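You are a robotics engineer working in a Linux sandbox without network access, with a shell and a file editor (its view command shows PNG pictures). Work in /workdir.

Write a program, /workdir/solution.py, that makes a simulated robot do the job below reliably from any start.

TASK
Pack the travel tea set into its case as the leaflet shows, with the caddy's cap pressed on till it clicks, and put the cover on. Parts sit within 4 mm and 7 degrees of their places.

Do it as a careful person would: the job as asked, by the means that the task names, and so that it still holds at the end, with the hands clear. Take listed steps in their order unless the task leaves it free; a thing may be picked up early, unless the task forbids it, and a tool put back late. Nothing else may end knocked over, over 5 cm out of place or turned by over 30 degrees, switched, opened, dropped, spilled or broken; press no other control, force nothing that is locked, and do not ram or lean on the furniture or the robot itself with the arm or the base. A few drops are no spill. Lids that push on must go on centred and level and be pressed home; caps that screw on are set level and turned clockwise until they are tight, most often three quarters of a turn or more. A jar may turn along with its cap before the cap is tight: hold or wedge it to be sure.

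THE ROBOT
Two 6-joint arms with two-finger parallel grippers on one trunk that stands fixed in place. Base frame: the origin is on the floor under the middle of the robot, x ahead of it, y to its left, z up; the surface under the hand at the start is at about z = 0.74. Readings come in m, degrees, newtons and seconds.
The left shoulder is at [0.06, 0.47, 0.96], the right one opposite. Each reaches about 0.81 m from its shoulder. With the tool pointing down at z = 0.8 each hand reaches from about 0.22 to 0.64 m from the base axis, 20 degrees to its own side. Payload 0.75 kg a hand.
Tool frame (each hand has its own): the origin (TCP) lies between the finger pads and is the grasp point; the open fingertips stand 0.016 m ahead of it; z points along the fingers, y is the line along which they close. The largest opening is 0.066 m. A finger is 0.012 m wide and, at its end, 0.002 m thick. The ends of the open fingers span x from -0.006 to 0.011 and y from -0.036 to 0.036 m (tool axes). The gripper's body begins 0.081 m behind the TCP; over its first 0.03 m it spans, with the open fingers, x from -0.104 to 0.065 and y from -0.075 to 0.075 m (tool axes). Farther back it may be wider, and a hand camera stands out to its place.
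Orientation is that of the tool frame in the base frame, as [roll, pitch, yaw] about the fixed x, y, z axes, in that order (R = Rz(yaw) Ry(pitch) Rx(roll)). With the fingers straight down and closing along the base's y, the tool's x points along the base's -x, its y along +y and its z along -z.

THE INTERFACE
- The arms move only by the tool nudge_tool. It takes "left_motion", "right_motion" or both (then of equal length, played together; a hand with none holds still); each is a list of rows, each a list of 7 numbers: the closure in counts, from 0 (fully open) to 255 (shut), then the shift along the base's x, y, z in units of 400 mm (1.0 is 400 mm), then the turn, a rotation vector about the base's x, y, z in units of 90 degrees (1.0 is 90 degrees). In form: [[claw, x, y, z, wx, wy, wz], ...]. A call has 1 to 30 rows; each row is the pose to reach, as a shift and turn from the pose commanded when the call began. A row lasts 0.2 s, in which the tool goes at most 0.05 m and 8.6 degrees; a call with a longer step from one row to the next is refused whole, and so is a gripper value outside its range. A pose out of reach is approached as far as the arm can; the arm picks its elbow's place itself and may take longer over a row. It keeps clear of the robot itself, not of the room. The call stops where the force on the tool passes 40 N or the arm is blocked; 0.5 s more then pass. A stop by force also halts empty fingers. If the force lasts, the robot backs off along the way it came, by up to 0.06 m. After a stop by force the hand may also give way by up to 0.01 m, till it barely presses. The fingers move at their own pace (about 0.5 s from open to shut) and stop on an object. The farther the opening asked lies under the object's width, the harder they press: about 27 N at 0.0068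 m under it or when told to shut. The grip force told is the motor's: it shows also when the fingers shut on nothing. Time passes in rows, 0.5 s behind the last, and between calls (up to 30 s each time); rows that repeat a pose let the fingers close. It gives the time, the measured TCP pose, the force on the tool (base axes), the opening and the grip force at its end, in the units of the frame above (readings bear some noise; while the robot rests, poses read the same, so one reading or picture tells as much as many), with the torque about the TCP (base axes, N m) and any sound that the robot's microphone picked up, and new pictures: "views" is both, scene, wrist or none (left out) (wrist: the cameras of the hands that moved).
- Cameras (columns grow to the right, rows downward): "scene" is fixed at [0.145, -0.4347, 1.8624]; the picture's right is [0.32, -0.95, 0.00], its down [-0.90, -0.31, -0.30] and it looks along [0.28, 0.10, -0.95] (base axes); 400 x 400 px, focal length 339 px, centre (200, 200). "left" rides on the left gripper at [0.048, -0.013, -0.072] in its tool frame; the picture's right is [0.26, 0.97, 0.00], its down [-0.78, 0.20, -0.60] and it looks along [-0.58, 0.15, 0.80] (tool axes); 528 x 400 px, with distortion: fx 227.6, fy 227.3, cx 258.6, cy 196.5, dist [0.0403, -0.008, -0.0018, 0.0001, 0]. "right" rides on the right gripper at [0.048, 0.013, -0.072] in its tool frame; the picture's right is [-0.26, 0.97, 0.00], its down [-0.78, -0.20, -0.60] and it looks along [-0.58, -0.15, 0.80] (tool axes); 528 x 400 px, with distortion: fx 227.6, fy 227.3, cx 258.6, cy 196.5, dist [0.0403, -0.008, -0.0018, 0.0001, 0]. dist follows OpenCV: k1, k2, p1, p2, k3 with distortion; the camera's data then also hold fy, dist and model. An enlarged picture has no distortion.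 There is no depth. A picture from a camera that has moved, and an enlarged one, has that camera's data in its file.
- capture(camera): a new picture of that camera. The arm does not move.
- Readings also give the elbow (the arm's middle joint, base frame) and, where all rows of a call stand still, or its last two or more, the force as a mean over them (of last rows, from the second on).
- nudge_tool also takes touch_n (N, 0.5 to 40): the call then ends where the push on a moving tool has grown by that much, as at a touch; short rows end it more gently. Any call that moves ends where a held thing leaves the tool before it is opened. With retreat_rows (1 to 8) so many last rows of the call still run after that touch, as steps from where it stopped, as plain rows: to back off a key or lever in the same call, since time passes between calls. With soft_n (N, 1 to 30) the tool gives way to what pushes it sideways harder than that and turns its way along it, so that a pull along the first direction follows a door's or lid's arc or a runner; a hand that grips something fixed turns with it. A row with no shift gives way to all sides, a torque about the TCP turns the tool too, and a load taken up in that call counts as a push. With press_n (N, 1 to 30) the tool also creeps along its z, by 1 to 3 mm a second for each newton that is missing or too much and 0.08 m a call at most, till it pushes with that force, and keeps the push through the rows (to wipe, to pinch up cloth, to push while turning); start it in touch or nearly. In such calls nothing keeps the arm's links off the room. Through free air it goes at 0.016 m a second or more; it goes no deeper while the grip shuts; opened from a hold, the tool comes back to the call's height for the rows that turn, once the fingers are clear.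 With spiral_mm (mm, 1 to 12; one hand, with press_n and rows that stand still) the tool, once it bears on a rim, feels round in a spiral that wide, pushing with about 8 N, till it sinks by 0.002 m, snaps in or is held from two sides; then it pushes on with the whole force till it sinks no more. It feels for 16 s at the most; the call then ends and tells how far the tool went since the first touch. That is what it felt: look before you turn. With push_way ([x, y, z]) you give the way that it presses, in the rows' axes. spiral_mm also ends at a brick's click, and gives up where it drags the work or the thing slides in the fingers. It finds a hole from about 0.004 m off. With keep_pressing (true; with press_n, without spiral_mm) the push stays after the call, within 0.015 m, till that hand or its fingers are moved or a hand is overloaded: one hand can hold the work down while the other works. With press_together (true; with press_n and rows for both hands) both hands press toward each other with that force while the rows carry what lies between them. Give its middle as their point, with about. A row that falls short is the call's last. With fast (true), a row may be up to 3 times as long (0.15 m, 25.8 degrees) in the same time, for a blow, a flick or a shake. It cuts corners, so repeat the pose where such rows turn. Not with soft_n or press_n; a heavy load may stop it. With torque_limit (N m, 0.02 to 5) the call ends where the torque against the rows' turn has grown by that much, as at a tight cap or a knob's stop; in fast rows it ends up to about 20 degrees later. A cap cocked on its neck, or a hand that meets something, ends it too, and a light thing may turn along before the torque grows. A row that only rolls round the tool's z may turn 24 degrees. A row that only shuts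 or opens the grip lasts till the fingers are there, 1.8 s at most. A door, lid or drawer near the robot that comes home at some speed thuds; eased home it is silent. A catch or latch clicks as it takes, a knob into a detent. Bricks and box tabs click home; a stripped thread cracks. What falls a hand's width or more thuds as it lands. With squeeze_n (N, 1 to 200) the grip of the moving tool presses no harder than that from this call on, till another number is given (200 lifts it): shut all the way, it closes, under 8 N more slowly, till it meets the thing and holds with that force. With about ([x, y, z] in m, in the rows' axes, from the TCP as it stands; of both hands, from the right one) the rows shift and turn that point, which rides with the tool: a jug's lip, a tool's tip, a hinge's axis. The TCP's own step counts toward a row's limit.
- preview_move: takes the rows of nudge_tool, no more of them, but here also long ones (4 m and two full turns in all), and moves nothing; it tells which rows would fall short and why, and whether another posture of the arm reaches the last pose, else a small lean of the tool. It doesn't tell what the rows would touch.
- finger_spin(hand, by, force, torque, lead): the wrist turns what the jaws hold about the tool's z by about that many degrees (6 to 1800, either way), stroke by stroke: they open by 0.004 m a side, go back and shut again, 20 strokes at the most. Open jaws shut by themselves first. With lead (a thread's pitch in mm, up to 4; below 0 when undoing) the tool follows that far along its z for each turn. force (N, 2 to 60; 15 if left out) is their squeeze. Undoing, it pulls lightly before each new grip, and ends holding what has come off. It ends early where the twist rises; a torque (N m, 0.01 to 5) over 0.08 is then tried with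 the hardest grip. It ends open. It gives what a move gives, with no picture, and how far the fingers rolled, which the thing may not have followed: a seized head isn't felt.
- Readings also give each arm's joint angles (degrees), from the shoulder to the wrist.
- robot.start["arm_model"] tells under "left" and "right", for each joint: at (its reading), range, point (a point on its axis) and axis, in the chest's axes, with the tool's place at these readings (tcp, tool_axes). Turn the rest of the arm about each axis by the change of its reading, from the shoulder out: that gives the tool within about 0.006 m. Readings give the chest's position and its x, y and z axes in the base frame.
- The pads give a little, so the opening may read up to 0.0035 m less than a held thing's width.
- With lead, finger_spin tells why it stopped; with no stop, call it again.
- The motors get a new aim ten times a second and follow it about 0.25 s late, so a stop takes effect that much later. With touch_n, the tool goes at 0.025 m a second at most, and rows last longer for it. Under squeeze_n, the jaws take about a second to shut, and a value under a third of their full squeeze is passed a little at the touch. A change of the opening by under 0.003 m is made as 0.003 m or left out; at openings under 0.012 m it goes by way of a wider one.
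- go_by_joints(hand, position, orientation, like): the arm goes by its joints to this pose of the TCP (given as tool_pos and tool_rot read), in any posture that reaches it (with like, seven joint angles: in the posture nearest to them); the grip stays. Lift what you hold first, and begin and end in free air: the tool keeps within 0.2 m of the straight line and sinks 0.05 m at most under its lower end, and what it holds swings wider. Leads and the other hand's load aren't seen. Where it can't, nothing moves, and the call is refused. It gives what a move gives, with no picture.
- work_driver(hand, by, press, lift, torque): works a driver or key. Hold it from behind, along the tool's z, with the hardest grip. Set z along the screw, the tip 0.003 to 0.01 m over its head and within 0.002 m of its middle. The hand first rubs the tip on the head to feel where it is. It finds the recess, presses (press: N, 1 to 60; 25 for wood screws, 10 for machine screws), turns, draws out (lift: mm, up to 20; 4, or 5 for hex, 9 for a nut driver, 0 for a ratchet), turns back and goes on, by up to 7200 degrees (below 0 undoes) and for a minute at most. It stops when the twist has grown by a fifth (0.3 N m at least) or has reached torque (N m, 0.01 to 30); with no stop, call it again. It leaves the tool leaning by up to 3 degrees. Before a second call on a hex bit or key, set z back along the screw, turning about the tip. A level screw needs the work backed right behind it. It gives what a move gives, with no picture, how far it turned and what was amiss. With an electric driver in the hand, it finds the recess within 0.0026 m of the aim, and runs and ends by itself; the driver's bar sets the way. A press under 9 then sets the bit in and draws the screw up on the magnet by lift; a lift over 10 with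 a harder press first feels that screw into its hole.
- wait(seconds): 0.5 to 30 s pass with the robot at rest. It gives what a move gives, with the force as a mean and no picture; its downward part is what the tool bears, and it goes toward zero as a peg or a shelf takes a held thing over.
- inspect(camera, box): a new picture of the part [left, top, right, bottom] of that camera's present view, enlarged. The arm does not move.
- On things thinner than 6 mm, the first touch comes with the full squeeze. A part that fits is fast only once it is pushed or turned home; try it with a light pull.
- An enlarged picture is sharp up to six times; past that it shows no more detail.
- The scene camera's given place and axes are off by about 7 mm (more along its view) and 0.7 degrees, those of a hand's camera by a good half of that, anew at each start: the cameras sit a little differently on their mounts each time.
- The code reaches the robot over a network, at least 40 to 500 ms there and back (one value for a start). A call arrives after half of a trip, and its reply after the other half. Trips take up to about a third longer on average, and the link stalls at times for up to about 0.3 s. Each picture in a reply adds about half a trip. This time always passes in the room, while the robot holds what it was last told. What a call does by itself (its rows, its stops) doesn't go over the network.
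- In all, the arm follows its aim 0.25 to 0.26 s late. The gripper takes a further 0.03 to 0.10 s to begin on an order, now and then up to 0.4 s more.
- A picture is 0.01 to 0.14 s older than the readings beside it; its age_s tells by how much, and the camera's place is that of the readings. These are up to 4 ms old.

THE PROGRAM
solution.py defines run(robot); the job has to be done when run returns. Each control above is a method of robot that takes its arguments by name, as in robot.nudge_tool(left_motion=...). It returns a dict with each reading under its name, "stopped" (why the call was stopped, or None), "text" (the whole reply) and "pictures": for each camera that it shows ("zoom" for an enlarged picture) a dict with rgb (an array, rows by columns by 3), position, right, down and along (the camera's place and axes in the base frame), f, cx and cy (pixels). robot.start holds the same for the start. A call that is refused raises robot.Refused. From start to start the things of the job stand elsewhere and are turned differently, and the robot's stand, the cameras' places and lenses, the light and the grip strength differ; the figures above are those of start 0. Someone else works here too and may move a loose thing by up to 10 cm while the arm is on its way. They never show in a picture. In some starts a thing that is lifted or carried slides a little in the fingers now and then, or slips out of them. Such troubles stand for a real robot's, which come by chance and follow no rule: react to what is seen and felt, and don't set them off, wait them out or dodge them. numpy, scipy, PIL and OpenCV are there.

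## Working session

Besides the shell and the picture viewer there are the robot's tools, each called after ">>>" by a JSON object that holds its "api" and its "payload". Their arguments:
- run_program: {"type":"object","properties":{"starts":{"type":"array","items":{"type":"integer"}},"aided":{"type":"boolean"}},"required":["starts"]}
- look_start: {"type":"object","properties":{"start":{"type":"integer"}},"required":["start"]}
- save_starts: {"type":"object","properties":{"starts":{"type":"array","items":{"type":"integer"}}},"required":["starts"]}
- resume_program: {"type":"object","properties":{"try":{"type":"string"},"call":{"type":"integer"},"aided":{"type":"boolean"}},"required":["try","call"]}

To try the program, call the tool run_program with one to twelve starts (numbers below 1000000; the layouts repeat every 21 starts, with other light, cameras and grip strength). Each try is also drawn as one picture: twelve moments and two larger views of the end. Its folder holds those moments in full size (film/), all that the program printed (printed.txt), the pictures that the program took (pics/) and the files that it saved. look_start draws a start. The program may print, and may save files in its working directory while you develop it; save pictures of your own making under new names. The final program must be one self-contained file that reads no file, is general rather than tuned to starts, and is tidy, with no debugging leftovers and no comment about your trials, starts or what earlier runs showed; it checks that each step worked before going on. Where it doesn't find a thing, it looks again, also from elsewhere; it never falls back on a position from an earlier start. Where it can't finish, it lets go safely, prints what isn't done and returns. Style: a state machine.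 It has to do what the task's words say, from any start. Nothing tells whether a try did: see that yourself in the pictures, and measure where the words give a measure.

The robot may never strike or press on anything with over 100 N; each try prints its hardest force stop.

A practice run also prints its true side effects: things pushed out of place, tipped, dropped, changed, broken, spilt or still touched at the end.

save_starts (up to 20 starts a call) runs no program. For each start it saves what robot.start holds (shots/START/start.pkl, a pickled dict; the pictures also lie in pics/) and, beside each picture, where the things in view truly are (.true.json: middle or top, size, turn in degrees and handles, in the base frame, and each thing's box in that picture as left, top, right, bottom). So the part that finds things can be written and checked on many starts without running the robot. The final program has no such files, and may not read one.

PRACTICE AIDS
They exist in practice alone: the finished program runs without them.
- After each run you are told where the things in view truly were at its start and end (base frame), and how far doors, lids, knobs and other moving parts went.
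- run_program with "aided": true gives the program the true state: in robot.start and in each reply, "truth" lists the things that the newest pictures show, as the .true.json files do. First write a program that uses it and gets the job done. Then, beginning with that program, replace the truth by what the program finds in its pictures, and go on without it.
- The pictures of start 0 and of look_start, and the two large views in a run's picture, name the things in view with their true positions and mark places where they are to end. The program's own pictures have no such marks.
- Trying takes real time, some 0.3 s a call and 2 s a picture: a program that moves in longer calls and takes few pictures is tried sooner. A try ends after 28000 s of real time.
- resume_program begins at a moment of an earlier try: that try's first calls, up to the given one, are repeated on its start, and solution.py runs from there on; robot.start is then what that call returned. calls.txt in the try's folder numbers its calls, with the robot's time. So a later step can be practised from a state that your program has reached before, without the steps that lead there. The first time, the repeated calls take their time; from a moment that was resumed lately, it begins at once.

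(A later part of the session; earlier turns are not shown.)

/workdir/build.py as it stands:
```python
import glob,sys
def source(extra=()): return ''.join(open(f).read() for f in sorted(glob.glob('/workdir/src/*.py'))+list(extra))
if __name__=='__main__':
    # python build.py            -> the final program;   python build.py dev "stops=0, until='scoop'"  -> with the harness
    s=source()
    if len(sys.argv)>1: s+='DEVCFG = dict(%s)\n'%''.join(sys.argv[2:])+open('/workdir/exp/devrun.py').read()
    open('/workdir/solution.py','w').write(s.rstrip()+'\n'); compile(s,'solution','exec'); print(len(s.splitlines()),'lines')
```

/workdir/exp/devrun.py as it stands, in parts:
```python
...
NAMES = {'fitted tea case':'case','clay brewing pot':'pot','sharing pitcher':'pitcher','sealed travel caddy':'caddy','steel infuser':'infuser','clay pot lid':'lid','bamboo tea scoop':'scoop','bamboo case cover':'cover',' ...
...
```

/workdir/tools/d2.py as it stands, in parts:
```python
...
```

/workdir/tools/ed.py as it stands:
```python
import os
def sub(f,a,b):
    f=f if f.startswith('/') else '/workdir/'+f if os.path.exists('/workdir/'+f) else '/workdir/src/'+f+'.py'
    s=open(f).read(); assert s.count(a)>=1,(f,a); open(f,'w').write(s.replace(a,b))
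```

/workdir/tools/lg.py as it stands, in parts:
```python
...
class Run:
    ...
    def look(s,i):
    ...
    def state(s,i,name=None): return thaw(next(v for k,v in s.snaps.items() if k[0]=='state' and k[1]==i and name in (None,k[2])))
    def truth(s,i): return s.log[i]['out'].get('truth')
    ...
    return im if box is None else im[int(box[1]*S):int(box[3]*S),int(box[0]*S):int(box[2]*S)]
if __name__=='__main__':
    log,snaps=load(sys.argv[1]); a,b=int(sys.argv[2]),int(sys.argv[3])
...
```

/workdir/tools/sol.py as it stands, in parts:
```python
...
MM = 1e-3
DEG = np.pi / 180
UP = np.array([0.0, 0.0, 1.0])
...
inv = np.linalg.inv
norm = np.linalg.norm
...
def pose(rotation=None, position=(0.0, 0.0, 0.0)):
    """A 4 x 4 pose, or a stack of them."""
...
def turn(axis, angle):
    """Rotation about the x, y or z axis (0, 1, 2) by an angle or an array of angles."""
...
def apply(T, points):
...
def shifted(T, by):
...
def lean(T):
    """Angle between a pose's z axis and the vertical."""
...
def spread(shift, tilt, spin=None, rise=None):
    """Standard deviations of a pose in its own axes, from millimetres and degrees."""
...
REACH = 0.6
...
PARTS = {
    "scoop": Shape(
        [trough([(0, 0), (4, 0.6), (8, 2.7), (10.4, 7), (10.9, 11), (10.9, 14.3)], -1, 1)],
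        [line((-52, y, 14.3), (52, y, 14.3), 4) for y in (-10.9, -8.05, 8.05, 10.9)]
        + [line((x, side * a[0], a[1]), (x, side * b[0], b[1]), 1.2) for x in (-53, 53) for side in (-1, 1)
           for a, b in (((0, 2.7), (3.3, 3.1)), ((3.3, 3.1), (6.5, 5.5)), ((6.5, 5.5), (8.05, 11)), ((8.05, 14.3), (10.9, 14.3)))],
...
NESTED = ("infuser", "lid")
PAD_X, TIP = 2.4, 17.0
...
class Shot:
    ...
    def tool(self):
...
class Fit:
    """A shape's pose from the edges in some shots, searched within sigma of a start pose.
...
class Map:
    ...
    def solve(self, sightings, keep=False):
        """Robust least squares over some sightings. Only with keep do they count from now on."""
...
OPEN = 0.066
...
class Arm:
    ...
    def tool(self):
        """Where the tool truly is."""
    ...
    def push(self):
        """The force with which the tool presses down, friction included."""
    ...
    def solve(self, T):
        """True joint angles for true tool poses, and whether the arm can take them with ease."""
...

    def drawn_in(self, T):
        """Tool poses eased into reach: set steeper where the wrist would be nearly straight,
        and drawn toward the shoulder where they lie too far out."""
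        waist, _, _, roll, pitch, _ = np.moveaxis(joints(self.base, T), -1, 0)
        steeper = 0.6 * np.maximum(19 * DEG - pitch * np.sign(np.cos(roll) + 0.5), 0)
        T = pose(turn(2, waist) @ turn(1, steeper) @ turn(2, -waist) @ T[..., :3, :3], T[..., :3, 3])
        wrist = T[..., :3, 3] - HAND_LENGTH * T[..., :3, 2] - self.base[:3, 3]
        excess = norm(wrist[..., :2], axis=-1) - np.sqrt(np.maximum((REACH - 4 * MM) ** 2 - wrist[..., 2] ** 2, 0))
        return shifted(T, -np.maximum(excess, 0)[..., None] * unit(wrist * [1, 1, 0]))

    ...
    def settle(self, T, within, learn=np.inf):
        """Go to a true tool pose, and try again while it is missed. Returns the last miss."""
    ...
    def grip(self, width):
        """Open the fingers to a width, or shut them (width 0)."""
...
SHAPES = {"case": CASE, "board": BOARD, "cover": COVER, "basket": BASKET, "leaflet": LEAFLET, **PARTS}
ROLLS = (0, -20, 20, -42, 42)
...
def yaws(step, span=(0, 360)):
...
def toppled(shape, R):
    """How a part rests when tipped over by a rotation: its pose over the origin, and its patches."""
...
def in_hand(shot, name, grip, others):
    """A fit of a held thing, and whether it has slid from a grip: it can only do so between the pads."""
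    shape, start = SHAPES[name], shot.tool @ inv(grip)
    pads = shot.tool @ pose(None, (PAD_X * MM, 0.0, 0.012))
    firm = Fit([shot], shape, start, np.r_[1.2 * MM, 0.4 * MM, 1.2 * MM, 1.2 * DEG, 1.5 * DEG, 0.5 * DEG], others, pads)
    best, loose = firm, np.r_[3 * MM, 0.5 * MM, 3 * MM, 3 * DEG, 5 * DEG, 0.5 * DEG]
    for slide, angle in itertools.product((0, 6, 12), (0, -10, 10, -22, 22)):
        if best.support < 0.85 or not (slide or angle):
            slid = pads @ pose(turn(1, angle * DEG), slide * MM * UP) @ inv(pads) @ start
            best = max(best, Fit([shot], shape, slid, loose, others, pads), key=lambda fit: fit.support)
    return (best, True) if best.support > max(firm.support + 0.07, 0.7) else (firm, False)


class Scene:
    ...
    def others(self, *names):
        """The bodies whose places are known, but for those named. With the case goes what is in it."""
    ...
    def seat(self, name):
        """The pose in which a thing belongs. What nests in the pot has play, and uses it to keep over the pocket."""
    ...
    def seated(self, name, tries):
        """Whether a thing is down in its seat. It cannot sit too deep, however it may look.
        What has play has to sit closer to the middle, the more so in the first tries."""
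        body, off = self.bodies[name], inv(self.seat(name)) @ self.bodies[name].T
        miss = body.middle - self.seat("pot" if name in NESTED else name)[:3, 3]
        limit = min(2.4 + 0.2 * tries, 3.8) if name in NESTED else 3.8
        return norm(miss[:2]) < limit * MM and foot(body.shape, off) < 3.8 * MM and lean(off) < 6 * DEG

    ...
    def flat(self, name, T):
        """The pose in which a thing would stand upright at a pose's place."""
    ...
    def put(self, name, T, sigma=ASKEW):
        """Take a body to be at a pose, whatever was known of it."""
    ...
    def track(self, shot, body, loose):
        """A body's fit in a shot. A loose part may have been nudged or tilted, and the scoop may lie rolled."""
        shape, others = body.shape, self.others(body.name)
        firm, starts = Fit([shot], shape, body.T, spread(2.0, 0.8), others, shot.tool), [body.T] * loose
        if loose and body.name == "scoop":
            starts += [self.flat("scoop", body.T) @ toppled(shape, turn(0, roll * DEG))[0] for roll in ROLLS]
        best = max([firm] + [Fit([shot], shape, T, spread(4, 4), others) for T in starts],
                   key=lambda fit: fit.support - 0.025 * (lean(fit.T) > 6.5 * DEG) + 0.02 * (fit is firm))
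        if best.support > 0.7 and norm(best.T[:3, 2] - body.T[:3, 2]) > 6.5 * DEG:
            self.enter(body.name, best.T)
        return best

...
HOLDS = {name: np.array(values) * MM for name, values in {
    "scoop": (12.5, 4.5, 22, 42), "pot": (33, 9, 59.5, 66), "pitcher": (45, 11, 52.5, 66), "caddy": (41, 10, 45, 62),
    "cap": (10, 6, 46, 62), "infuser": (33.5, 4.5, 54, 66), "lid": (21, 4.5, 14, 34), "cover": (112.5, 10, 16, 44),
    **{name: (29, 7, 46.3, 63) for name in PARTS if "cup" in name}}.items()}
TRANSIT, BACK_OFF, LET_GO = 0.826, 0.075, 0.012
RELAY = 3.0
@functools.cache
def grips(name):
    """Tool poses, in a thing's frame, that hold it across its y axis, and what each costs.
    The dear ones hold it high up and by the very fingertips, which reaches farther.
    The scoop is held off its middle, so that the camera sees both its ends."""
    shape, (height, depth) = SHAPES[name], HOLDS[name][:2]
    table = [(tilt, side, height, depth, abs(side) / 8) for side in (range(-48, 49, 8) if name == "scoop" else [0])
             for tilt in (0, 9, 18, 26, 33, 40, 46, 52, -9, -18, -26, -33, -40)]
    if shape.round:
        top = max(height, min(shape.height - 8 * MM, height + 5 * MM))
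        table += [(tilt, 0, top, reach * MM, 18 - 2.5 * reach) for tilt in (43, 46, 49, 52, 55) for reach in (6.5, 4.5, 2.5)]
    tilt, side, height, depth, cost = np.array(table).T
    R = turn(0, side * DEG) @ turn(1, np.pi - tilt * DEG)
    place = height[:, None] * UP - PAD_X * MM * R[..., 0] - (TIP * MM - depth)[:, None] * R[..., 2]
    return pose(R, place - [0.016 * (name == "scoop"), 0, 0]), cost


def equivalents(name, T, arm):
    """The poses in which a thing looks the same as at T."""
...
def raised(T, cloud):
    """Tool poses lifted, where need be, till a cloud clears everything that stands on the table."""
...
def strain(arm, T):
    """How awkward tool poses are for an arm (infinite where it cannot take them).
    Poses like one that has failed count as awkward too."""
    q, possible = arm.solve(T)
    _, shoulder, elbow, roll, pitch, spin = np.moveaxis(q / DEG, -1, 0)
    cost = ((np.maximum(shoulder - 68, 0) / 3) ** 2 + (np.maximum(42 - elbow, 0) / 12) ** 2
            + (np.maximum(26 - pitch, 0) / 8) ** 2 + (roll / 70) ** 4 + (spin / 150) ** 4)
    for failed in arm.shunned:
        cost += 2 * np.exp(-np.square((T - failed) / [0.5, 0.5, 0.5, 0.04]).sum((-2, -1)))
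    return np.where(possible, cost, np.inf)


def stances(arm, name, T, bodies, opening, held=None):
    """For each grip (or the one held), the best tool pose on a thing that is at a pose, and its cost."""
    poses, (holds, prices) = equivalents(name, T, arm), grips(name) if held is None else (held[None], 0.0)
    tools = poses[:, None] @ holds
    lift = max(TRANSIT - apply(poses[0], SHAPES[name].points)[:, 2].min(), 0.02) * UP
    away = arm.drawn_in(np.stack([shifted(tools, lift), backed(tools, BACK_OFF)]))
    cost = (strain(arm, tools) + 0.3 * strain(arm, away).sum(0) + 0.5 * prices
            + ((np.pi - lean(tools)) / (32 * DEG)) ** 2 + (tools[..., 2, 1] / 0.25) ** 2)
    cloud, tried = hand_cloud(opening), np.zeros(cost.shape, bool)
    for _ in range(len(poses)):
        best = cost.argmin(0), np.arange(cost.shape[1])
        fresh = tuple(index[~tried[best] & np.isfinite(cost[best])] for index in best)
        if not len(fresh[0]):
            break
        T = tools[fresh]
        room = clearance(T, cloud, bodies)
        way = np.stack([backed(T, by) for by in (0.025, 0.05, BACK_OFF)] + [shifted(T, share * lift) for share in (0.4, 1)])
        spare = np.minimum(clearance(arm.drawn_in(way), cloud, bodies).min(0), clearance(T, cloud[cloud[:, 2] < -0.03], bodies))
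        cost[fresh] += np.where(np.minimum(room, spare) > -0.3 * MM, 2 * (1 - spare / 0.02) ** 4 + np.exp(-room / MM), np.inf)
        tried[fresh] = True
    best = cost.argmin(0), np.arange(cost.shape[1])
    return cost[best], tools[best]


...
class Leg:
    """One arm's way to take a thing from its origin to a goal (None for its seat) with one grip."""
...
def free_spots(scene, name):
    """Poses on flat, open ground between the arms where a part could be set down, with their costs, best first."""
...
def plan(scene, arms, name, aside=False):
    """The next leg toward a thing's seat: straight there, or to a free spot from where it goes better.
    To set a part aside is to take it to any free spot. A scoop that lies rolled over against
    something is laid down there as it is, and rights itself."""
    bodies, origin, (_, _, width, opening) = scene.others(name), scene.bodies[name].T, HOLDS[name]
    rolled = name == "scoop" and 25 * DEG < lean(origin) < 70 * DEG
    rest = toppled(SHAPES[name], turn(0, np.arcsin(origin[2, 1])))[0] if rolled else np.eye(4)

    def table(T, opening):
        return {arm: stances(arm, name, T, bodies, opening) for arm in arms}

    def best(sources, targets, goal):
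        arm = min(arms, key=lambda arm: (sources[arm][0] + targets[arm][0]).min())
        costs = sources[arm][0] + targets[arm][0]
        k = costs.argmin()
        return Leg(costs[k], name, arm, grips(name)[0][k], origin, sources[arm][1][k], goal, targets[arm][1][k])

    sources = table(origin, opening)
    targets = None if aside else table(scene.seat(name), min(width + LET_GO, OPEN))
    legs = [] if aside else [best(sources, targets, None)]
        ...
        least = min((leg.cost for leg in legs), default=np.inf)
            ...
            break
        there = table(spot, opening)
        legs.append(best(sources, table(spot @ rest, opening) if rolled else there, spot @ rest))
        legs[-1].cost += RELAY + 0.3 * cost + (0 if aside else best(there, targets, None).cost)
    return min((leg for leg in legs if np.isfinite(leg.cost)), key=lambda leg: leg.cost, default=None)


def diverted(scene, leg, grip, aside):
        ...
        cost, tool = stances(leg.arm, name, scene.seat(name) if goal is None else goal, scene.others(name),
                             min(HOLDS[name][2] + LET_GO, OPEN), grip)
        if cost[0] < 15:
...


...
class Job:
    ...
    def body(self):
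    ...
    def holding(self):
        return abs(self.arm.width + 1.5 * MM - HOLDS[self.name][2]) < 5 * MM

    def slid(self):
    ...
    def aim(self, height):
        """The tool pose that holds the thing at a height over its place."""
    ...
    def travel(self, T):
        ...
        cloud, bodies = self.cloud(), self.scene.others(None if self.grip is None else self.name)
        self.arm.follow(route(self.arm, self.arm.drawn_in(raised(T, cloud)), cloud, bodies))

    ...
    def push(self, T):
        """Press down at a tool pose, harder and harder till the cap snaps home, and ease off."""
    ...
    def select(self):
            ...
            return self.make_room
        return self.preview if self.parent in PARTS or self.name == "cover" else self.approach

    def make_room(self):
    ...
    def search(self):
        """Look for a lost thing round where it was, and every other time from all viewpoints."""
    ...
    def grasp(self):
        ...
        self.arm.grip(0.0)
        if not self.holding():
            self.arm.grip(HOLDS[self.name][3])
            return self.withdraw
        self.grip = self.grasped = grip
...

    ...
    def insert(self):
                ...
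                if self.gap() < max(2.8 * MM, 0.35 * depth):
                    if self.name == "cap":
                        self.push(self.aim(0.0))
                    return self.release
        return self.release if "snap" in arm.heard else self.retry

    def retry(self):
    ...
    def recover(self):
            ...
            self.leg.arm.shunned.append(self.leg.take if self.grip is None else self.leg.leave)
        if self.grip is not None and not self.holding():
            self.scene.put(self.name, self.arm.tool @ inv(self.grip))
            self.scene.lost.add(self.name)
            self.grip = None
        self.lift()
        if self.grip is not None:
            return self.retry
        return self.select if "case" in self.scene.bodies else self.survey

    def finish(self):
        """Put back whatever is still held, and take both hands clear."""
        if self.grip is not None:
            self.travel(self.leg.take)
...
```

View /workdir/out/m1.png

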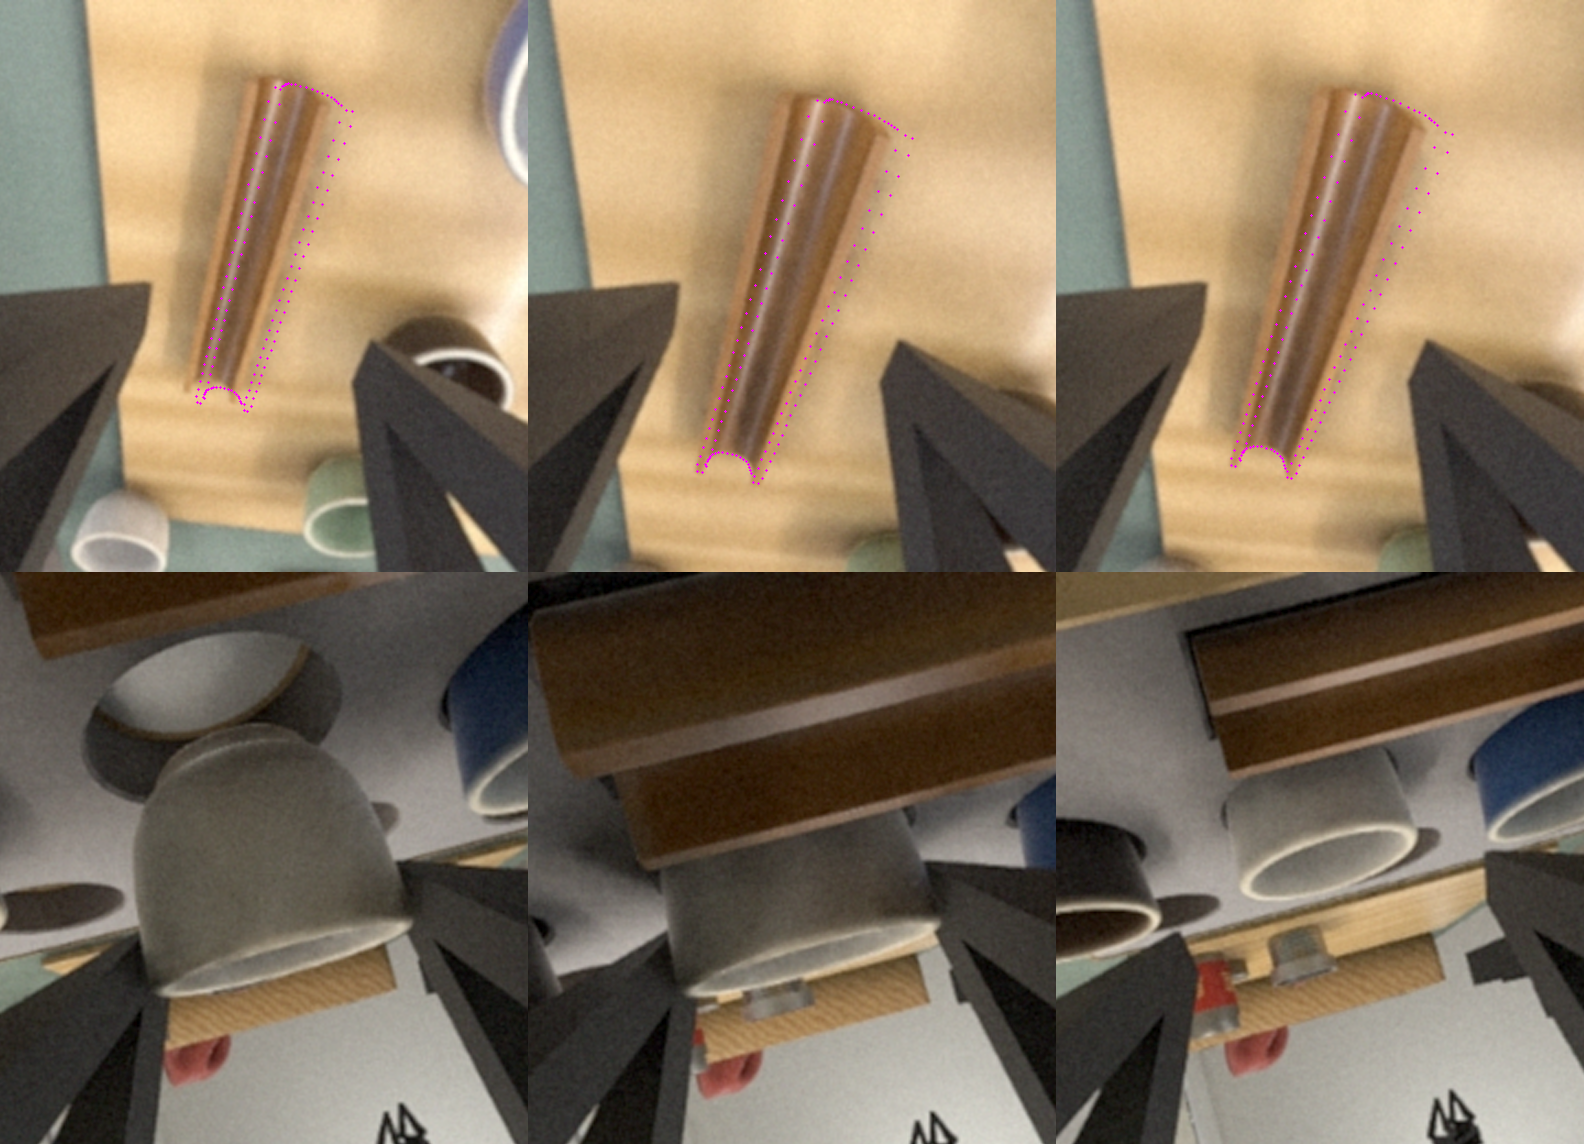

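```bash
cd /workdir/tools; cat > r28.py <<'E'
from lg import *
for d in sorted(glob.glob('/workdir/runs/02[03]_*')):
    run=d.split('/')[-1]; R=Run(run)
    for i,e in enumerate(R.log):
        if e['out'].get('stopped') and 'left the' in e['out']['stopped']:
            j=R.state(i,'recover'); n=j.name; h=j.arm.hand
            nxt=next(k for k in R.snaps if k[0]=='state' and k[1]>i and k[2]=='select'); j2=R.state(nxt[1],'select')
            t=[t for k in range(i,nxt[1]+1) for t in (R.truth(k) or []) if NAMES.get(t['name'])==n]
            print(run,i,n,e['out']['stopped'][:16],len(e['args'][h+'_motion']),'from',j.leg.origin[:3,3].round(3),'tilt %.0f'%(180-lean(j.leg.take)/DEG),'tool',(j.arm.tool-j.leg.take)[:3,3].round(3),'->',t[-1]['centre'],t[-1]['tilt'],e['out'].get('heard'))
R=Run('023_start14'); job,f,shot=R.look(304); S=job.scene
t=[t for t in R.truth(304) if 'sealed' in t['name']][0]; T0=shot.tool@inv(job.grasped); print(apply(T0,SHAPES['caddy'].middle)-t['centre'],t['tilt'])
pads=shot.tool@pose(None,(PAD_X*MM,0,.012)); loose=np.r_[3 * MM, 0.5 * MM, 3 * MM, 3 * DEG, 5 * DEG, 0.5 * DEG]
for sl in (0,6,12,18,24,30):
    f=Fit([shot],SHAPES['caddy'],shifted(T0,-sl*MM*UP),loose,S.others('caddy'),pads); print(sl,'%.2f'%f.support,f.count,((f.T-T0)[:3,3]/MM).round(1),'%.1f'%(lean(f.T)/DEG))
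E
python r28.py
```

```text
020_start19 345 pitcher stopped in row 7 11 from [0.59 0.3  0.75] tilt 0 tool [-0.    0.    0.06] -> [0.58, 0.3, 0.778] 0 None
020_start19 608 infuser stopped in row 1 15 from [0.5  0.07 0.75] tilt 33 tool [ 0.01 -0.19  0.08] -> [0.512, -0.118, 0.801] 24 None
023_start12 272 pitcher stopped in row 8 11 from [ 0.31 -0.02  0.74] tilt 0 tool [-0.   -0.    0.07] -> [0.356, -0.042, 0.766] 92 None
023_start6 305 pitcher stopped in row 6 11 from [ 0.31 -0.01  0.74] tilt 9 tool [0.   0.   0.06] -> [0.322, -0.018, 0.77] 0 None
023_start6 356 pot stopped in row 9 11 from [0.67 0.12 0.74] tilt 40 tool [-0.    0.    0.08] -> [0.67, 0.122, 0.763] 0 None
[ 0.   -0.    0.02] 0
0 0.52 66 [-1.6 -0.8 -0.2] 4.3
6 0.51 73 [ -6.8  -1.8 -13.3] 9.3
12 0.49 72 [ -2.7  -1.7 -15.5] 6.1
18 0.82 67 [ -1.8  -0.9 -23.4] 2.3
24 0.83 67 [ -1.8  -0.9 -23.4] 2.4
30 0.83 67 [ -1.8  -0.8 -23.5] 2.4
```

```bash
cd /workdir/tools; cat > r29.py <<'E'
import glob,re,numpy as np
for f in sorted(glob.glob('/workdir/runs/02[03]_*/trace.txt')):
    prev=None; name=''; out=[]; n=0
    for l in open(f):
        if l.startswith('=='): name=l[3:].split(' cost')[0]; prev=None
        if re.match(r'\d+ carry',l): n+=1
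        m=re.search(r'look (\d+).*held ([-\d.]+).*grip \[(.*)\]',l)
        if m:
            g=np.array(m.group(3).split(),float)
            d=g-(prev if prev is not None else 0*g); 
            if np.linalg.norm(d[:3])>4.5 or np.linalg.norm(d[3:])>5 or float(m.group(2))<0.7: out.append('%s #%d @%s s%s %s%s'%(name,n,m.group(1),m.group(2),d.round(0),'' if prev is None else '*'))
            prev=g
    print(f.split('/')[-2],'; '.join(out))
E
python r29.py
```

```text
020_start10 
020_start11 blue cup left #5 @164 s0.95 [ 0.  0.  5.  0. -1.  0.]*
020_start12 
020_start13 scoop right #4 @144 s0.82 [ 2. -0.  1. -1. -5. -0.]; blue cup left #9 @280 s0.91 [-0. -0.  6. -0.  1.  0.]*; blue cup left #10 @281 s0.92 [ 2. -0. -8.  0. -1. -0.]*
020_start19 scoop left #1 @53 s0.80 [-0.  1.  8.  6. -4. -0.]; scoop left #1 @55 s0.80 [ 0. -1. -8. -6.  4.  0.]*; scoop left #2 @75 s0.66 [ 1.  1.  3.  1. -1.  1.]; cap left #18 @535 s0.87 [-0.  0. -5. -0.  0.  0.]*
020_start42 pitcher right #9 @283 s0.82 [-0. -0. -5. -1.  0.  0.]*
020_start5 
020_start58 
023_start12 white cup right #7 @219 s0.82 [ 5.  0.  0. -3. -0. -0.]; pitcher right #10 @300 s0.68 [-1. -1.  3. -0.  4.  0.]
023_start14 white cup left #6 @194 s0.67 [ 1. -2. -2. -4. -2.  1.]; caddy right #10 @304 s0.73 [-14.  -3. -11.  -8.  24.   1.]
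023_start15 scoop right #3 @100 s0.89 [ 2.  0. -4. -0. -6. -0.]*; scoop right #5 @145 s0.89 [ 3.  0. -1. -0. -7. -0.]*; caddy right #15 @429 s0.89 [-0.  0. -4.  0.  1.  0.]*; cap right #18 @533 s0.88 [ 1.  0. -0. -0. -6.  0.]*
023_start17 
023_start2 pitcher right #8 @258 s0.81 [ 4.  1. -1.  2. -5. -0.]*; lid right #12 @370 s0.92 [-5. -1.  1. -1.  4.  0.]
023_start4 black cup right #8 @262 s0.89 [ 0. -0. -2. -5.  5.  1.]*; black cup right #9 @264 s0.88 [-0.  0.  4.  4. -6. -1.]*
023_start42 blue cup right #5 @158 s0.90 [-2.  0.  4.  1.  2. -0.]
023_start5 infuser left #15 @496 s0.83 [  3.  -0.  -0.  -1. -11.  -0.]*
023_start6 black cup left #5 @168 s0.90 [ 1. -0.  6.  0. -0.  0.]*; black cup left #6 @169 s0.90 [-2.  0. -7. -0. -0.  0.]*; blue cup left #8 @228 s0.94 [ 0.  0.  6. -0.  0.  0.]*
023_start7 
023_start8 scoop right #2 @77 s0.83 [  3.   0.  -3.  -0. -15.   0.]; scoop right #2 @80 s0.84 [-3.  0.  3.  0. 15. -0.]*
023_start9 
```

```bash
cd /workdir/tools; python lg.py 023_start12 271 273 | cut -c1-200;  python lg.py 023_start6 355 357 | cut -c1-200; cat > e31.py <<'E'
from ed import *
# --- holding / grasp / recover
sub('h_job','''        return abs(self.arm.width + 1.5 * MM - HOLDS[self.name][2]) < 5 * MM
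''','''        return self.arm.width > 6 * MM
''')
sub('h_job','''        if not self.holding():
            self.arm.grip(HOLDS[self.name][3])
''','''        if not self.holding() or not -12 * MM < self.arm.width - HOLDS[self.name][2] < 3.5 * MM:
            self.arm.grip(HOLDS[self.name][3])
''')
sub('h_job','''        if self.grip is not None and not self.holding():
            self.scene.put(self.name, self.arm.tool @ inv(self.grip))
            self.scene.lost.add(self.name)
            self.grip = None
''','''        if self.grip is not None:
            self.arm.grip(0.0)
            if not self.holding():
                self.scene.put(self.name, self.arm.tool @ inv(self.grip))
                self.scene.lost.add(self.name)
                self.grip = None
''')
# --- slides go the way of gravity
sub('f_find','''    for slide, angle in itertools.product((0, 6, 12), (0, -10, 10, -22, 22)):
        if best.support < 0.85 or not (slide or angle):
            slid = pads @ pose(turn(1, angle * DEG), slide * MM * UP) @ inv(pads) @ start
''','''    for angle, slide in itertools.product((0, -10, 10, -22, 22), (0, 6, 12, 19, 26)):
        if best.support < 0.85 or not (slide or angle):
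            slid = pads @ pose(turn(1, angle * DEG), -slide * MM * pads[2, :3] * [1, 0, 1]) @ inv(pads) @ start
''')
# --- tracking: flat hypotheses
sub('f_find','''        shape, others = body.shape, self.others(body.name)
        firm, starts = Fit([shot], shape, body.T, spread(2.0, 0.8), others, shot.tool), [body.T] * loose
        if loose and body.name == "scoop":
            starts += [self.flat("scoop", body.T) @ toppled(shape, turn(0, roll * DEG))[0] for roll in ROLLS]
        best = max([firm] + [Fit([shot], shape, T, spread(4, 4), others) for T in starts],
''','''        shape, others, flat = body.shape, self.others(body.name), self.flat(body.name, body.T)
        firm, standing = Fit([shot], shape, body.T, spread(2.0, 0.8), others, shot.tool), spread(2.5, 0.5, 2.5, rise=1.2)
        starts = [(body.T, spread(4, 4)), (flat, standing)] if loose else []
        if loose and body.name == "scoop":
            starts += [(flat @ pose(None, (0, aside * MM, 0)), standing) for aside in (-3, 3)]
            starts += [(flat @ toppled(shape, turn(0, roll * DEG))[0], spread(4, 4)) for roll in ROLLS[1:]]
        best = max([firm] + [Fit([shot], shape, T, sigma, others) for T, sigma in starts],
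''')
# --- cover: lateral limit, no preview over the seat
sub('f_find','''        limit = min(2.4 + 0.2 * tries, 3.8) if name in NESTED else 3.8
''','''        limit = min(2.4 + 0.2 * tries, 3.8) if name in NESTED else 3.8 if name in PARTS else 9
''')
sub('f_find','''        What has play has to sit closer to the middle, the more so in the first tries."""''','''        What has play has to sit near the middle, above all in the first tries; the cover centres itself."""''')
sub('h_job','''        return self.preview if self.parent in PARTS or self.name == "cover" else self.approach
''','''        bare = norm((self.body.T - scene.seat(self.name))[:2, 3]) > 0.03
        return self.preview if bare and (self.parent in PARTS or self.name == "cover") else self.approach
''')
# --- nested: centre before letting go
sub('h_job','''                    if self.name == "cap":
                        self.push(self.aim(0.0))
''','''                    if self.name == "cap":
                        self.push(self.aim(0.0))
                    elif self.name in NESTED and norm((arm.tool - self.aim(0.0))[:2, 3]) > 1.1 * MM:
                        arm.settle(self.aim(0.8 * MM), 0.9 * MM, learn=2.5 * MM)
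''')
# --- keep off full stretch in long moves; avoid a folded wrist
sub('e_arm','''    def drawn_in(self, T):
        """Tool poses eased into reach: set steeper where the wrist would be nearly straight,
        and drawn toward the shoulder where they lie too far out."""''','''    def drawn_in(self, T, margin=4 * MM):
        """Tool poses eased into reach: set steeper where the wrist would be nearly straight,
        and drawn toward the shoulder till they leave a margin."""''')
sub('e_arm','(REACH - 4 * MM) ** 2','(REACH - margin) ** 2')
sub('h_job','self.arm.drawn_in(raised(T, cloud))','self.arm.drawn_in(raised(T, cloud), 11 * MM)')
sub('g_plan','''+ (np.maximum(26 - pitch, 0) / 8) ** 2 + (roll / 70) ** 4 + (spin / 150) ** 4)''','''+ (np.maximum(np.abs(pitch - 63) - 37, 0) / 8) ** 2 + (roll / 70) ** 4 + (spin / 150) ** 4)''')
# --- grips: sideways far grips, grips for fallen parts
sub('g_plan','''def grips(name):
    """Tool poses, in a thing's frame, that hold it across its y axis, and what each costs.
    The dear ones hold it high up and by the very fingertips, which reaches farther.
    The scoop is held off its middle, so that the camera sees both its ends."""''','''def grips(name, fallen):
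    """Tool poses, in a thing's frame, that hold it across its y axis, and what each costs.
    The dear ones hold it high up and by the very fingertips, which reaches farther, or lean to a side.
    The scoop is held off its middle, so that the camera sees both its ends."""''')
sub('g_plan','''        table += [(tilt, 0, top, reach * MM, 18 - 2.5 * reach) for tilt in (43, 46, 49, 52, 55) for reach in (6.5, 4.5, 2.5)]
''','''        table += [(tilt, side, top, reach * MM, 18 - 2.5 * reach + abs(side) / 2) for tilt in (43, 46, 49, 52, 55)
                  for side, reach in ((0, 6.5), (0, 4.5), (0, 2.5), (-8, 6.5), (8, 6.5))]
    if fallen:
        table += [(way * tilt, 0, height if tilt < 100 else 0.4 * shape.height, min(depth, 7 * MM), 0.0)
                  for tilt in (65, 78, 90, 110, 128, 142) for way in (-1, 1)]
''')
sub('g_plan','''def stances(arm, name, T, bodies, opening, held=None):
    """For each grip (or the one held), the best tool pose on a thing that is at a pose, and its cost."""
    poses, (holds, prices) = equivalents(name, T, arm), grips(name) if held is None else (held[None], 0.0)
''','''def stances(arm, name, T, bodies, opening, holds, prices=0.0):
    """For each of some grips, the best tool pose on a thing that is at a pose, and its cost."""
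    poses = equivalents(name, T, arm)
''')
sub('g_plan','''    something is laid down there as it is, and rights itself."""
    bodies, origin, (_, _, width, opening) = scene.others(name), scene.bodies[name].T, HOLDS[name]
    rolled = name == "scoop" and 25 * DEG < lean(origin) < 70 * DEG
    rest = toppled(SHAPES[name], turn(0, np.arcsin(origin[2, 1])))[0] if rolled else np.eye(4)

    def table(T, opening):
        return {arm: stances(arm, name, T, bodies, opening) for arm in arms}
''','''    something is laid down there as it is, and rights itself. A round part that has fallen
    and cannot be stood up from where it lies is first laid down the better way round."""
    bodies, origin, (_, _, width, opening) = scene.others(name), scene.bodies[name].T, HOLDS[name]
    shape, rolled = SHAPES[name], name == "scoop" and 25 * DEG < lean(origin) < 70 * DEG
    rest = toppled(shape, turn(0, np.arcsin(origin[2, 1])))[0] if rolled else np.eye(4)
    fallen = bool(shape.round and lean(origin) > 50 * DEG)

    def table(T, opening=opening):
        return {arm: stances(arm, name, T, bodies, opening, *grips(name, fallen)) for arm in arms}
''')
sub('g_plan','grips(name)[0][k]','grips(name, fallen)[0][k]')
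sub('g_plan','''    sources = table(origin, opening)
''','''    sources = table(origin)
''')
sub('g_plan','''        there = table(spot, opening)
        legs.append(best(sources, table(spot @ rest, opening) if rolled else there, spot @ rest))
        legs[-1].cost += RELAY + 0.3 * cost + (0 if aside else best(there, targets, None).cost)
''','''        there = table(spot)
        onward = RELAY + 0.3 * cost + (0 if aside else best(there, targets, None).cost)
        legs.append(best(sources, table(spot @ rest) if rolled else there, spot @ rest, onward))
        if fallen and count < 4 and min(least, legs[-1].cost) > 12:
            for goal in spot @ pose(yaws(45)) @ toppled(shape, turn(0, min(lean(origin), 90 * DEG)))[0]:
                lying = table(goal)
                legs.append(best(sources, lying, goal, onward + RELAY + min(best(lying, there, spot).cost, 25)))
''')
sub('g_plan','''    def best(sources, targets, goal):''','''    def best(sources, targets, goal, onward=0.0):''')
sub('g_plan','return Leg(costs[k], name,','return Leg(costs[k] + onward, name,')
sub('g_plan','''min(HOLDS[name][2] + LET_GO, OPEN), grip)''','''min(HOLDS[name][2] + LET_GO, OPEN), grip[None])''')
E
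python e31.py; cd ..; python build.py; cd tools; cat > r30.py <<'E'
from lg import *
import time
def show(l):
    if not l: return None
    q=lambda T:(l.arm.solve(T)[0]/DEG).round(0)
    return '%s %s cost %.1f tilt %.0f/%.0f griptilt %.0f side %.0f goal %s lean %s q %s %s'%(l.name,l.arm.hand,l.cost,180-lean(l.take)/DEG,180-lean(l.leave)/DEG,180-lean(l.grip)/DEG,np.arcsin(l.grip[2,1])/DEG,None if l.goal is None else l.goal[:3,3].round(3),None if l.goal is None else round(lean(l.goal)/DEG),q(l.take),q(l.leave))
if __name__=='__main__':
  for run,i,n in (('023_start42',253,'pot'),('023_start14',313,'caddy'),('023_start12',281,'pitcher')):
    R=Run(run); k=min(k[1] for k in R.snaps if k[0]=='state' and k[2]=='select' and k[1]>=i); j=R.state(k,'select'); S=j.scene
    for _ in range(4):
        t=time.time(); l=plan(S,j.arms,n); print(run,show(l),'%.1fs'%(time.time()-t))
        if not l or l.goal is None: break
        S.put(n,l.leave@inv(l.grip))
E
python r30.py
```

```text
271 grasp r 2 d [0. 0. 0.] [0. 0. 0.] p [309.2 -16.6 788. ] q [62. 45. 73. -3. 63.  1.] f [-2. -3.  4.] w51.8  
272 carry r 11 d [ -1.   6. 106.] [ 2. -1. -0.] p [309.  -16.6 864.8] q [62. 39. 69. -3. 74.  2.] f [2. 5. 0.] w0.0 STOP 
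273 search r 18 d [ 152. -454.  140.] [  1.  -2. -61.] p [ 464.8 -465.8 1005.9] q [ 2.  9. 89. -3. 81.  2.] f [12.  1.  2.] w0.0  
355 grasp l 2 d [0. 0. 0.] [0. 0. 0.] p [672.  122.  782.9] q [ 34.  67.  40. -28.  39.  46.] f [-16.  11.   5.] w58.0  
356 carry l 11 d [ -3.  -4. 107.] [-1. -1. -1.] p [670.6 124.1 859.4] q [ 34.  60.  38. -24.  48.  40.] f [-16.  11.  -0.] w0.0 STOP 
357 search l 2 d [0. 0. 0.] [0. 0. 0.] p [669.9 123.7 856.3] q [ 34.  60.  39. -24.  47.  40.] f [-12.   7.  -0.] w66.0  
1867 lines
023_start42 pot left cost 21.4 tilt 56/55 griptilt 55 side 8 goal [0.35 0.   0.75] lean 0 q [-37.  71.  39.  41.  19. -38.] [-40.  65.  50. -54.  85. 127.] 2.6s
023_start42 pot right cost 0.0 tilt 0/0 griptilt 0 side 0 goal None lean None q [58. 54. 56. -0. 70.  0.] [20. 46. 71. -0. 63. -6.] 0.5s
023_start14 caddy right cost 8.9 tilt 52/40 griptilt 40 side 0 goal None lean None q [ 27.  70.  43. -37. 103. 150.] [ 53.  42.  88. -31.  79. -37.] 2.6s
023_start12 pitcher right cost 7.8 tilt 23/65 griptilt 65 side 0 goal None lean None q [44. 52. 66. 24. 70. 66.] [  11.   65.   53.   64.   84. -119.] 1.9s
```

```bash
cd /workdir/tools; cat > e32.py <<'E'
from ed import *
sub('g_plan','''+ (np.maximum(np.abs(pitch - 63) - 37, 0) / 8) ** 2 + (roll / 70) ** 4 + (spin / 150) ** 4)''','''+ (np.maximum(np.abs(pitch - 58) - 32, 0) / 8) ** 2 + (roll / 65) ** 4 + (spin / 125) ** 4)''')
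sub('g_plan','min(depth, 7 * MM), 0.0)','min(depth, 7 * MM), 2.0)')
sub('g_plan','min(least, legs[-1].cost) > 12:','min(least, legs[-1].cost) > 10:')
E
python e32.py; cd ..; python build.py; cd tools; python r30.py; cat > r31.py <<'E'
from r30 import *
R=Run('023_start42'); j=R.state(253,'select'); S=j.scene; n='pot'; arm=j.arms[0]; G=grips(n,False)
src=stances(arm,n,S.bodies[n].T,S.others(n),.066,*G)
for k in np.flatnonzero(np.isfinite(src[0])): print(k,'%.1f'%src[0][k],'tilt %.0f side %.0f'%(180-lean(G[0][k])/DEG,np.arcsin(G[0][k][2,1])/DEG),(arm.solve(src[1][k])[0]/DEG).round(0))
for spot,c in itertools.islice(free_spots(S,n),30):
    d=stances(arm,n,spot,S.others(n),.066,*G); t=src[0]+d[0]; k=t.argmin(); print(spot[:3,3].round(3),'%.1f'%c,k,'%.1f'%t[k],(arm.solve(d[1][k])[0]/DEG).round(0))
E
python r31.py
```

```text
1867 lines
023_start42 pot left cost 22.3 tilt 56/55 griptilt 55 side 8 goal [0.4  0.   0.75] lean 0 q [-37.  71.  39.  41.  19. -38.] [ -71.   67.   47.   57.   80. -102.] 1.6s
023_start42 pot right cost 0.2 tilt 9/9 griptilt 9 side 0 goal None lean None q [54. 52. 60. -0. 59.  0.] [ 19.  40.  82.   2.  49. -14.] 0.2s
023_start14 caddy right cost 13.0 tilt 28/65 griptilt 65 side 0 goal None lean None q [ 23.  50.  72. -27.  71. -28.] [  11.   42.  109.   70.   73. -150.] 12.5s
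023_start12 pitcher right cost 11.0 tilt 23/65 griptilt 65 side 0 goal None lean None q [44. 52. 66. 24. 70. 66.] [  11.   65.   53.   64.   84. -119.] 16.7s
37 11.0 tilt 55 side 8 [-37.  71.  39.  41.  19. -38.]
[0.35 0.   0.75] 0.1 37 19.6 [-40.  65.  50. -54.  85. 127.]
[ 0.35 -0.04  0.75] 1.1 37 19.5 [-43.  65.  49. -58.  76. 120.]
[0.35 0.04 0.75] 1.1 37 19.8 [ -73.   60.   60.   52.   86. -115.]
[0.4  0.   0.75] 1.1 37 18.8 [ -71.   67.   47.   57.   80. -102.]
[ 0.4  -0.04  0.75] 1.9 37 18.8 [-72.  66.  47.  60.  70. -96.]
[ 0.35 -0.09  0.75] 2.1 37 19.4 [-47.  66.  48. -61.  65. 113.]
[0.4  0.04 0.75] 2.1 37 18.9 [ -69.   62.   56.   55.   83. -110.]
[ 0.4  -0.09  0.75] 2.9 37 18.9 [-72.  67.  46.  63.  59. -89.]
[ 0.35 -0.14  0.75] 3.3 37 19.3 [-51.  68.  44. -62.  54. 104.]
[ 0.33 -0.21  0.74] 4.5 37 19.1 [-63.  68.  47. -57.  23.  79.]
[ 0.45 -0.07  0.75] 4.5 37 19.0 [-67.  66.  49.  64.  53. -86.]
[ 0.4  -0.14  0.75] 4.9 37 18.9 [-72.  69.  42.  62.  48. -78.]
[0.58 0.   0.75] 5.3 37 19.0 [-52.  67.  46.  63.  41. -76.]
[ 0.58 -0.06  0.75] 5.9 37 19.0 [-42.  69.  42. -42.  20.  60.]
[ 0.33 -0.26  0.74] 5.9 0 inf [-70.  77.  11.   0.  91.   0.]
[ 0.58 -0.1   0.75] 7.2 0 inf [-48.  77.  11.   0.  92.   0.]
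[ 0.33 -0.3   0.74] 7.6 0 inf [-71.  77.  11.   0.  91.   0.]
```

```bash
cd /workdir/tools; cat p1.py; cat > r32.py <<'E'
from r30 import *
R=Run('023_start42'); j=R.state(253,'select'); S=j.scene; n='pot'; arm=j.arms[0]
print(S.bodies['basket'].T[:3,3],S.bodies['pot'].T[:3,3],arm.base[:3,3])
shape=SHAPES[n]
tab=[(tilt,side,top,reach) for tilt in (43,46,49,52,55,58) for side in (0,8,13,18) for top,reach in ((38,6.5),(38,4.5),(33,9))]
tilt,side,top,reach=np.array(tab,float).T
Rr=turn(0,side*DEG)@turn(1,np.pi-tilt*DEG); G=pose(Rr,top[:,None]*MM*UP-PAD_X*MM*Rr[...,0]-(TIP-reach)[:,None]*MM*Rr[...,2])
rng=np.random.default_rng(0); B0=S.bodies['basket'].T.copy(); P0=S.bodies['pot'].T.copy(); ok=np.zeros(len(tab)); cs=[]
for t in range(24):
    arm.offset=rng.normal(size=6)*np.array([1.2,.55,.6,3,1.7,1.7])*DEG
    S.bodies['basket'].T=shifted(B0,np.r_[rng.normal(size=2)*2.5*MM,0]); S.bodies['pot'].T=shifted(P0,np.r_[rng.normal(size=2)*1*MM,0])
    c,T=stances(arm,n,S.bodies[n].T,S.others(n),.066,G); ok+=np.isfinite(c); cs.append(c)
    k=c.argmin(); print('%.1f'%(arm.offset[1]/DEG),np.isfinite(c).sum(),tab[k],'%.1f'%c[k],end=' | ')
print()
for k in np.argsort(-ok)[:16]: print(tab[k],ok[k])
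E
python r32.py
```

```text
from d2 import *
def scenes():
    out={}
    for k,d in L.items(): S,shots,B=cached(d); out[int(k)%21]=(S,[shots[0].arm,shots[-1].arm])
    for i in range(21):
        if i in out: continue
        st=pickle.load(open(f'../shots/{i}/start.pkl','rb'))
        class R: start=st
        arms=[Arm(R,h) for h in HANDS]; S=Scene(arms); tr=[]
        import json
        for f in sorted(glob.glob(f'../shots/{i}/**/*scene*.true.json',recursive=True)):
            j=json.load(open(f)); tr+=j if isinstance(j,list) else j.get('things',j)
        S.bodies=tbodies(tr); out[i]=(S,arms)
    return out
def one(a):
    i,(S,arms)=a; o=f'{i:2d} '; t0=time.time()
    for n,(par,at,ent) in SEATS.items():
        if n not in S.bodies or par not in S.bodies: o+=f' {n[:3]}?'; continue
        goal=S.seat(n); o+=f' {n[:3]}:'
        for _ in range(3):
            g=plan(S,arms,n)
            if g is None: o+='NONE'; break
            o+=f'{g.arm.hand[0].upper()}{(np.pi-lean(g.take))/DEG:.0f}/{(np.pi-lean(g.leave))/DEG:.0f}'+(f'[{g.cost:.0f}]' if g.cost>6 else '')
            if g.goal is None: break
            S.bodies[n].T=g.goal
        S.bodies[n].T=goal
    return o+' %.0fs'%(time.time()-t0)
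if __name__=='__main__':
    A=scenes()
    for v in A.values():
        for a in v[1]: a.robot=None; a.reply=None
    for o in Pool(2).imap(one,[e for e in sorted(A.items()) if len(sys.argv)<2 or str(e[0]) in sys.argv[1:]]): print(o,flush=True)
[0.5  0.3  0.74] [0.68 0.06 0.74] [0.06 0.47 0.96]
-0.1 12 (52, 8, 38, 4.5) 6.2 | 0.0 7 (55, 8, 38, 4.5) 7.3 | 0.8 8 (52, 8, 38, 4.5) 6.1 | -0.1 6 (55, 8, 38, 4.5) 7.3 | 0.8 17 (52, 8, 38, 4.5) 5.9 | -0.7 8 (52, 13, 38, 4.5) 6.4 | -0.6 3 (55, 8, 38, 6.5) 8.0 | 0.4 9 (52, 8, 38, 4.5) 5.6 | -0.3 14 (52, 8, 38, 4.5) 6.4 | 0.9 16 (52, 8, 38, 4.5) 5.9 | 0.5 21 (52, 8, 38, 4.5) 5.2 | 0.1 10 (55, 8, 38, 4.5) 6.7 | 0.5 15 (52, 8, 38, 4.5) 5.9 | 0.1 20 (52, 8, 38, 4.5) 5.0 | 0.2 12 (52, 8, 38, 4.5) 5.9 | 0.0 11 (55, 8, 38, 4.5) 6.7 | -0.2 0 (43, 0, 38, 6.5) inf | 0.0 16 (52, 8, 38, 4.5) 5.2 | -0.6 7 (52, 8, 38, 4.5) 6.1 | -0.7 1 (55, 8, 38, 4.5) 7.3 | -0.3 2 (55, 13, 38, 4.5) 8.0 | 1.3 16 (52, 8, 38, 4.5) 6.0 | -1.1 1 (55, 18, 38, 4.5) 9.5 | -0.8 5 (55, 8, 38, 4.5) 7.2 | 
(55, 13, 38, 4.5) 19.0
(55, 8, 38, 4.5) 19.0
(55, 8, 38, 6.5) 18.0
(58, 13, 38, 4.5) 18.0
(58, 13, 38, 6.5) 17.0
(58, 18, 38, 4.5) 17.0
(52, 8, 38, 4.5) 16.0
(55, 18, 38, 4.5) 15.0
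(52, 13, 38, 4.5) 12.0
(55, 13, 38, 6.5) 12.0
(52, 18, 38, 4.5) 12.0
(52, 8, 38, 6.5) 9.0
(49, 18, 38, 4.5) 8.0
(52, 13, 38, 6.5) 8.0
(58, 8, 38, 4.5) 6.0
(58, 18, 38, 6.5) 6.0
```

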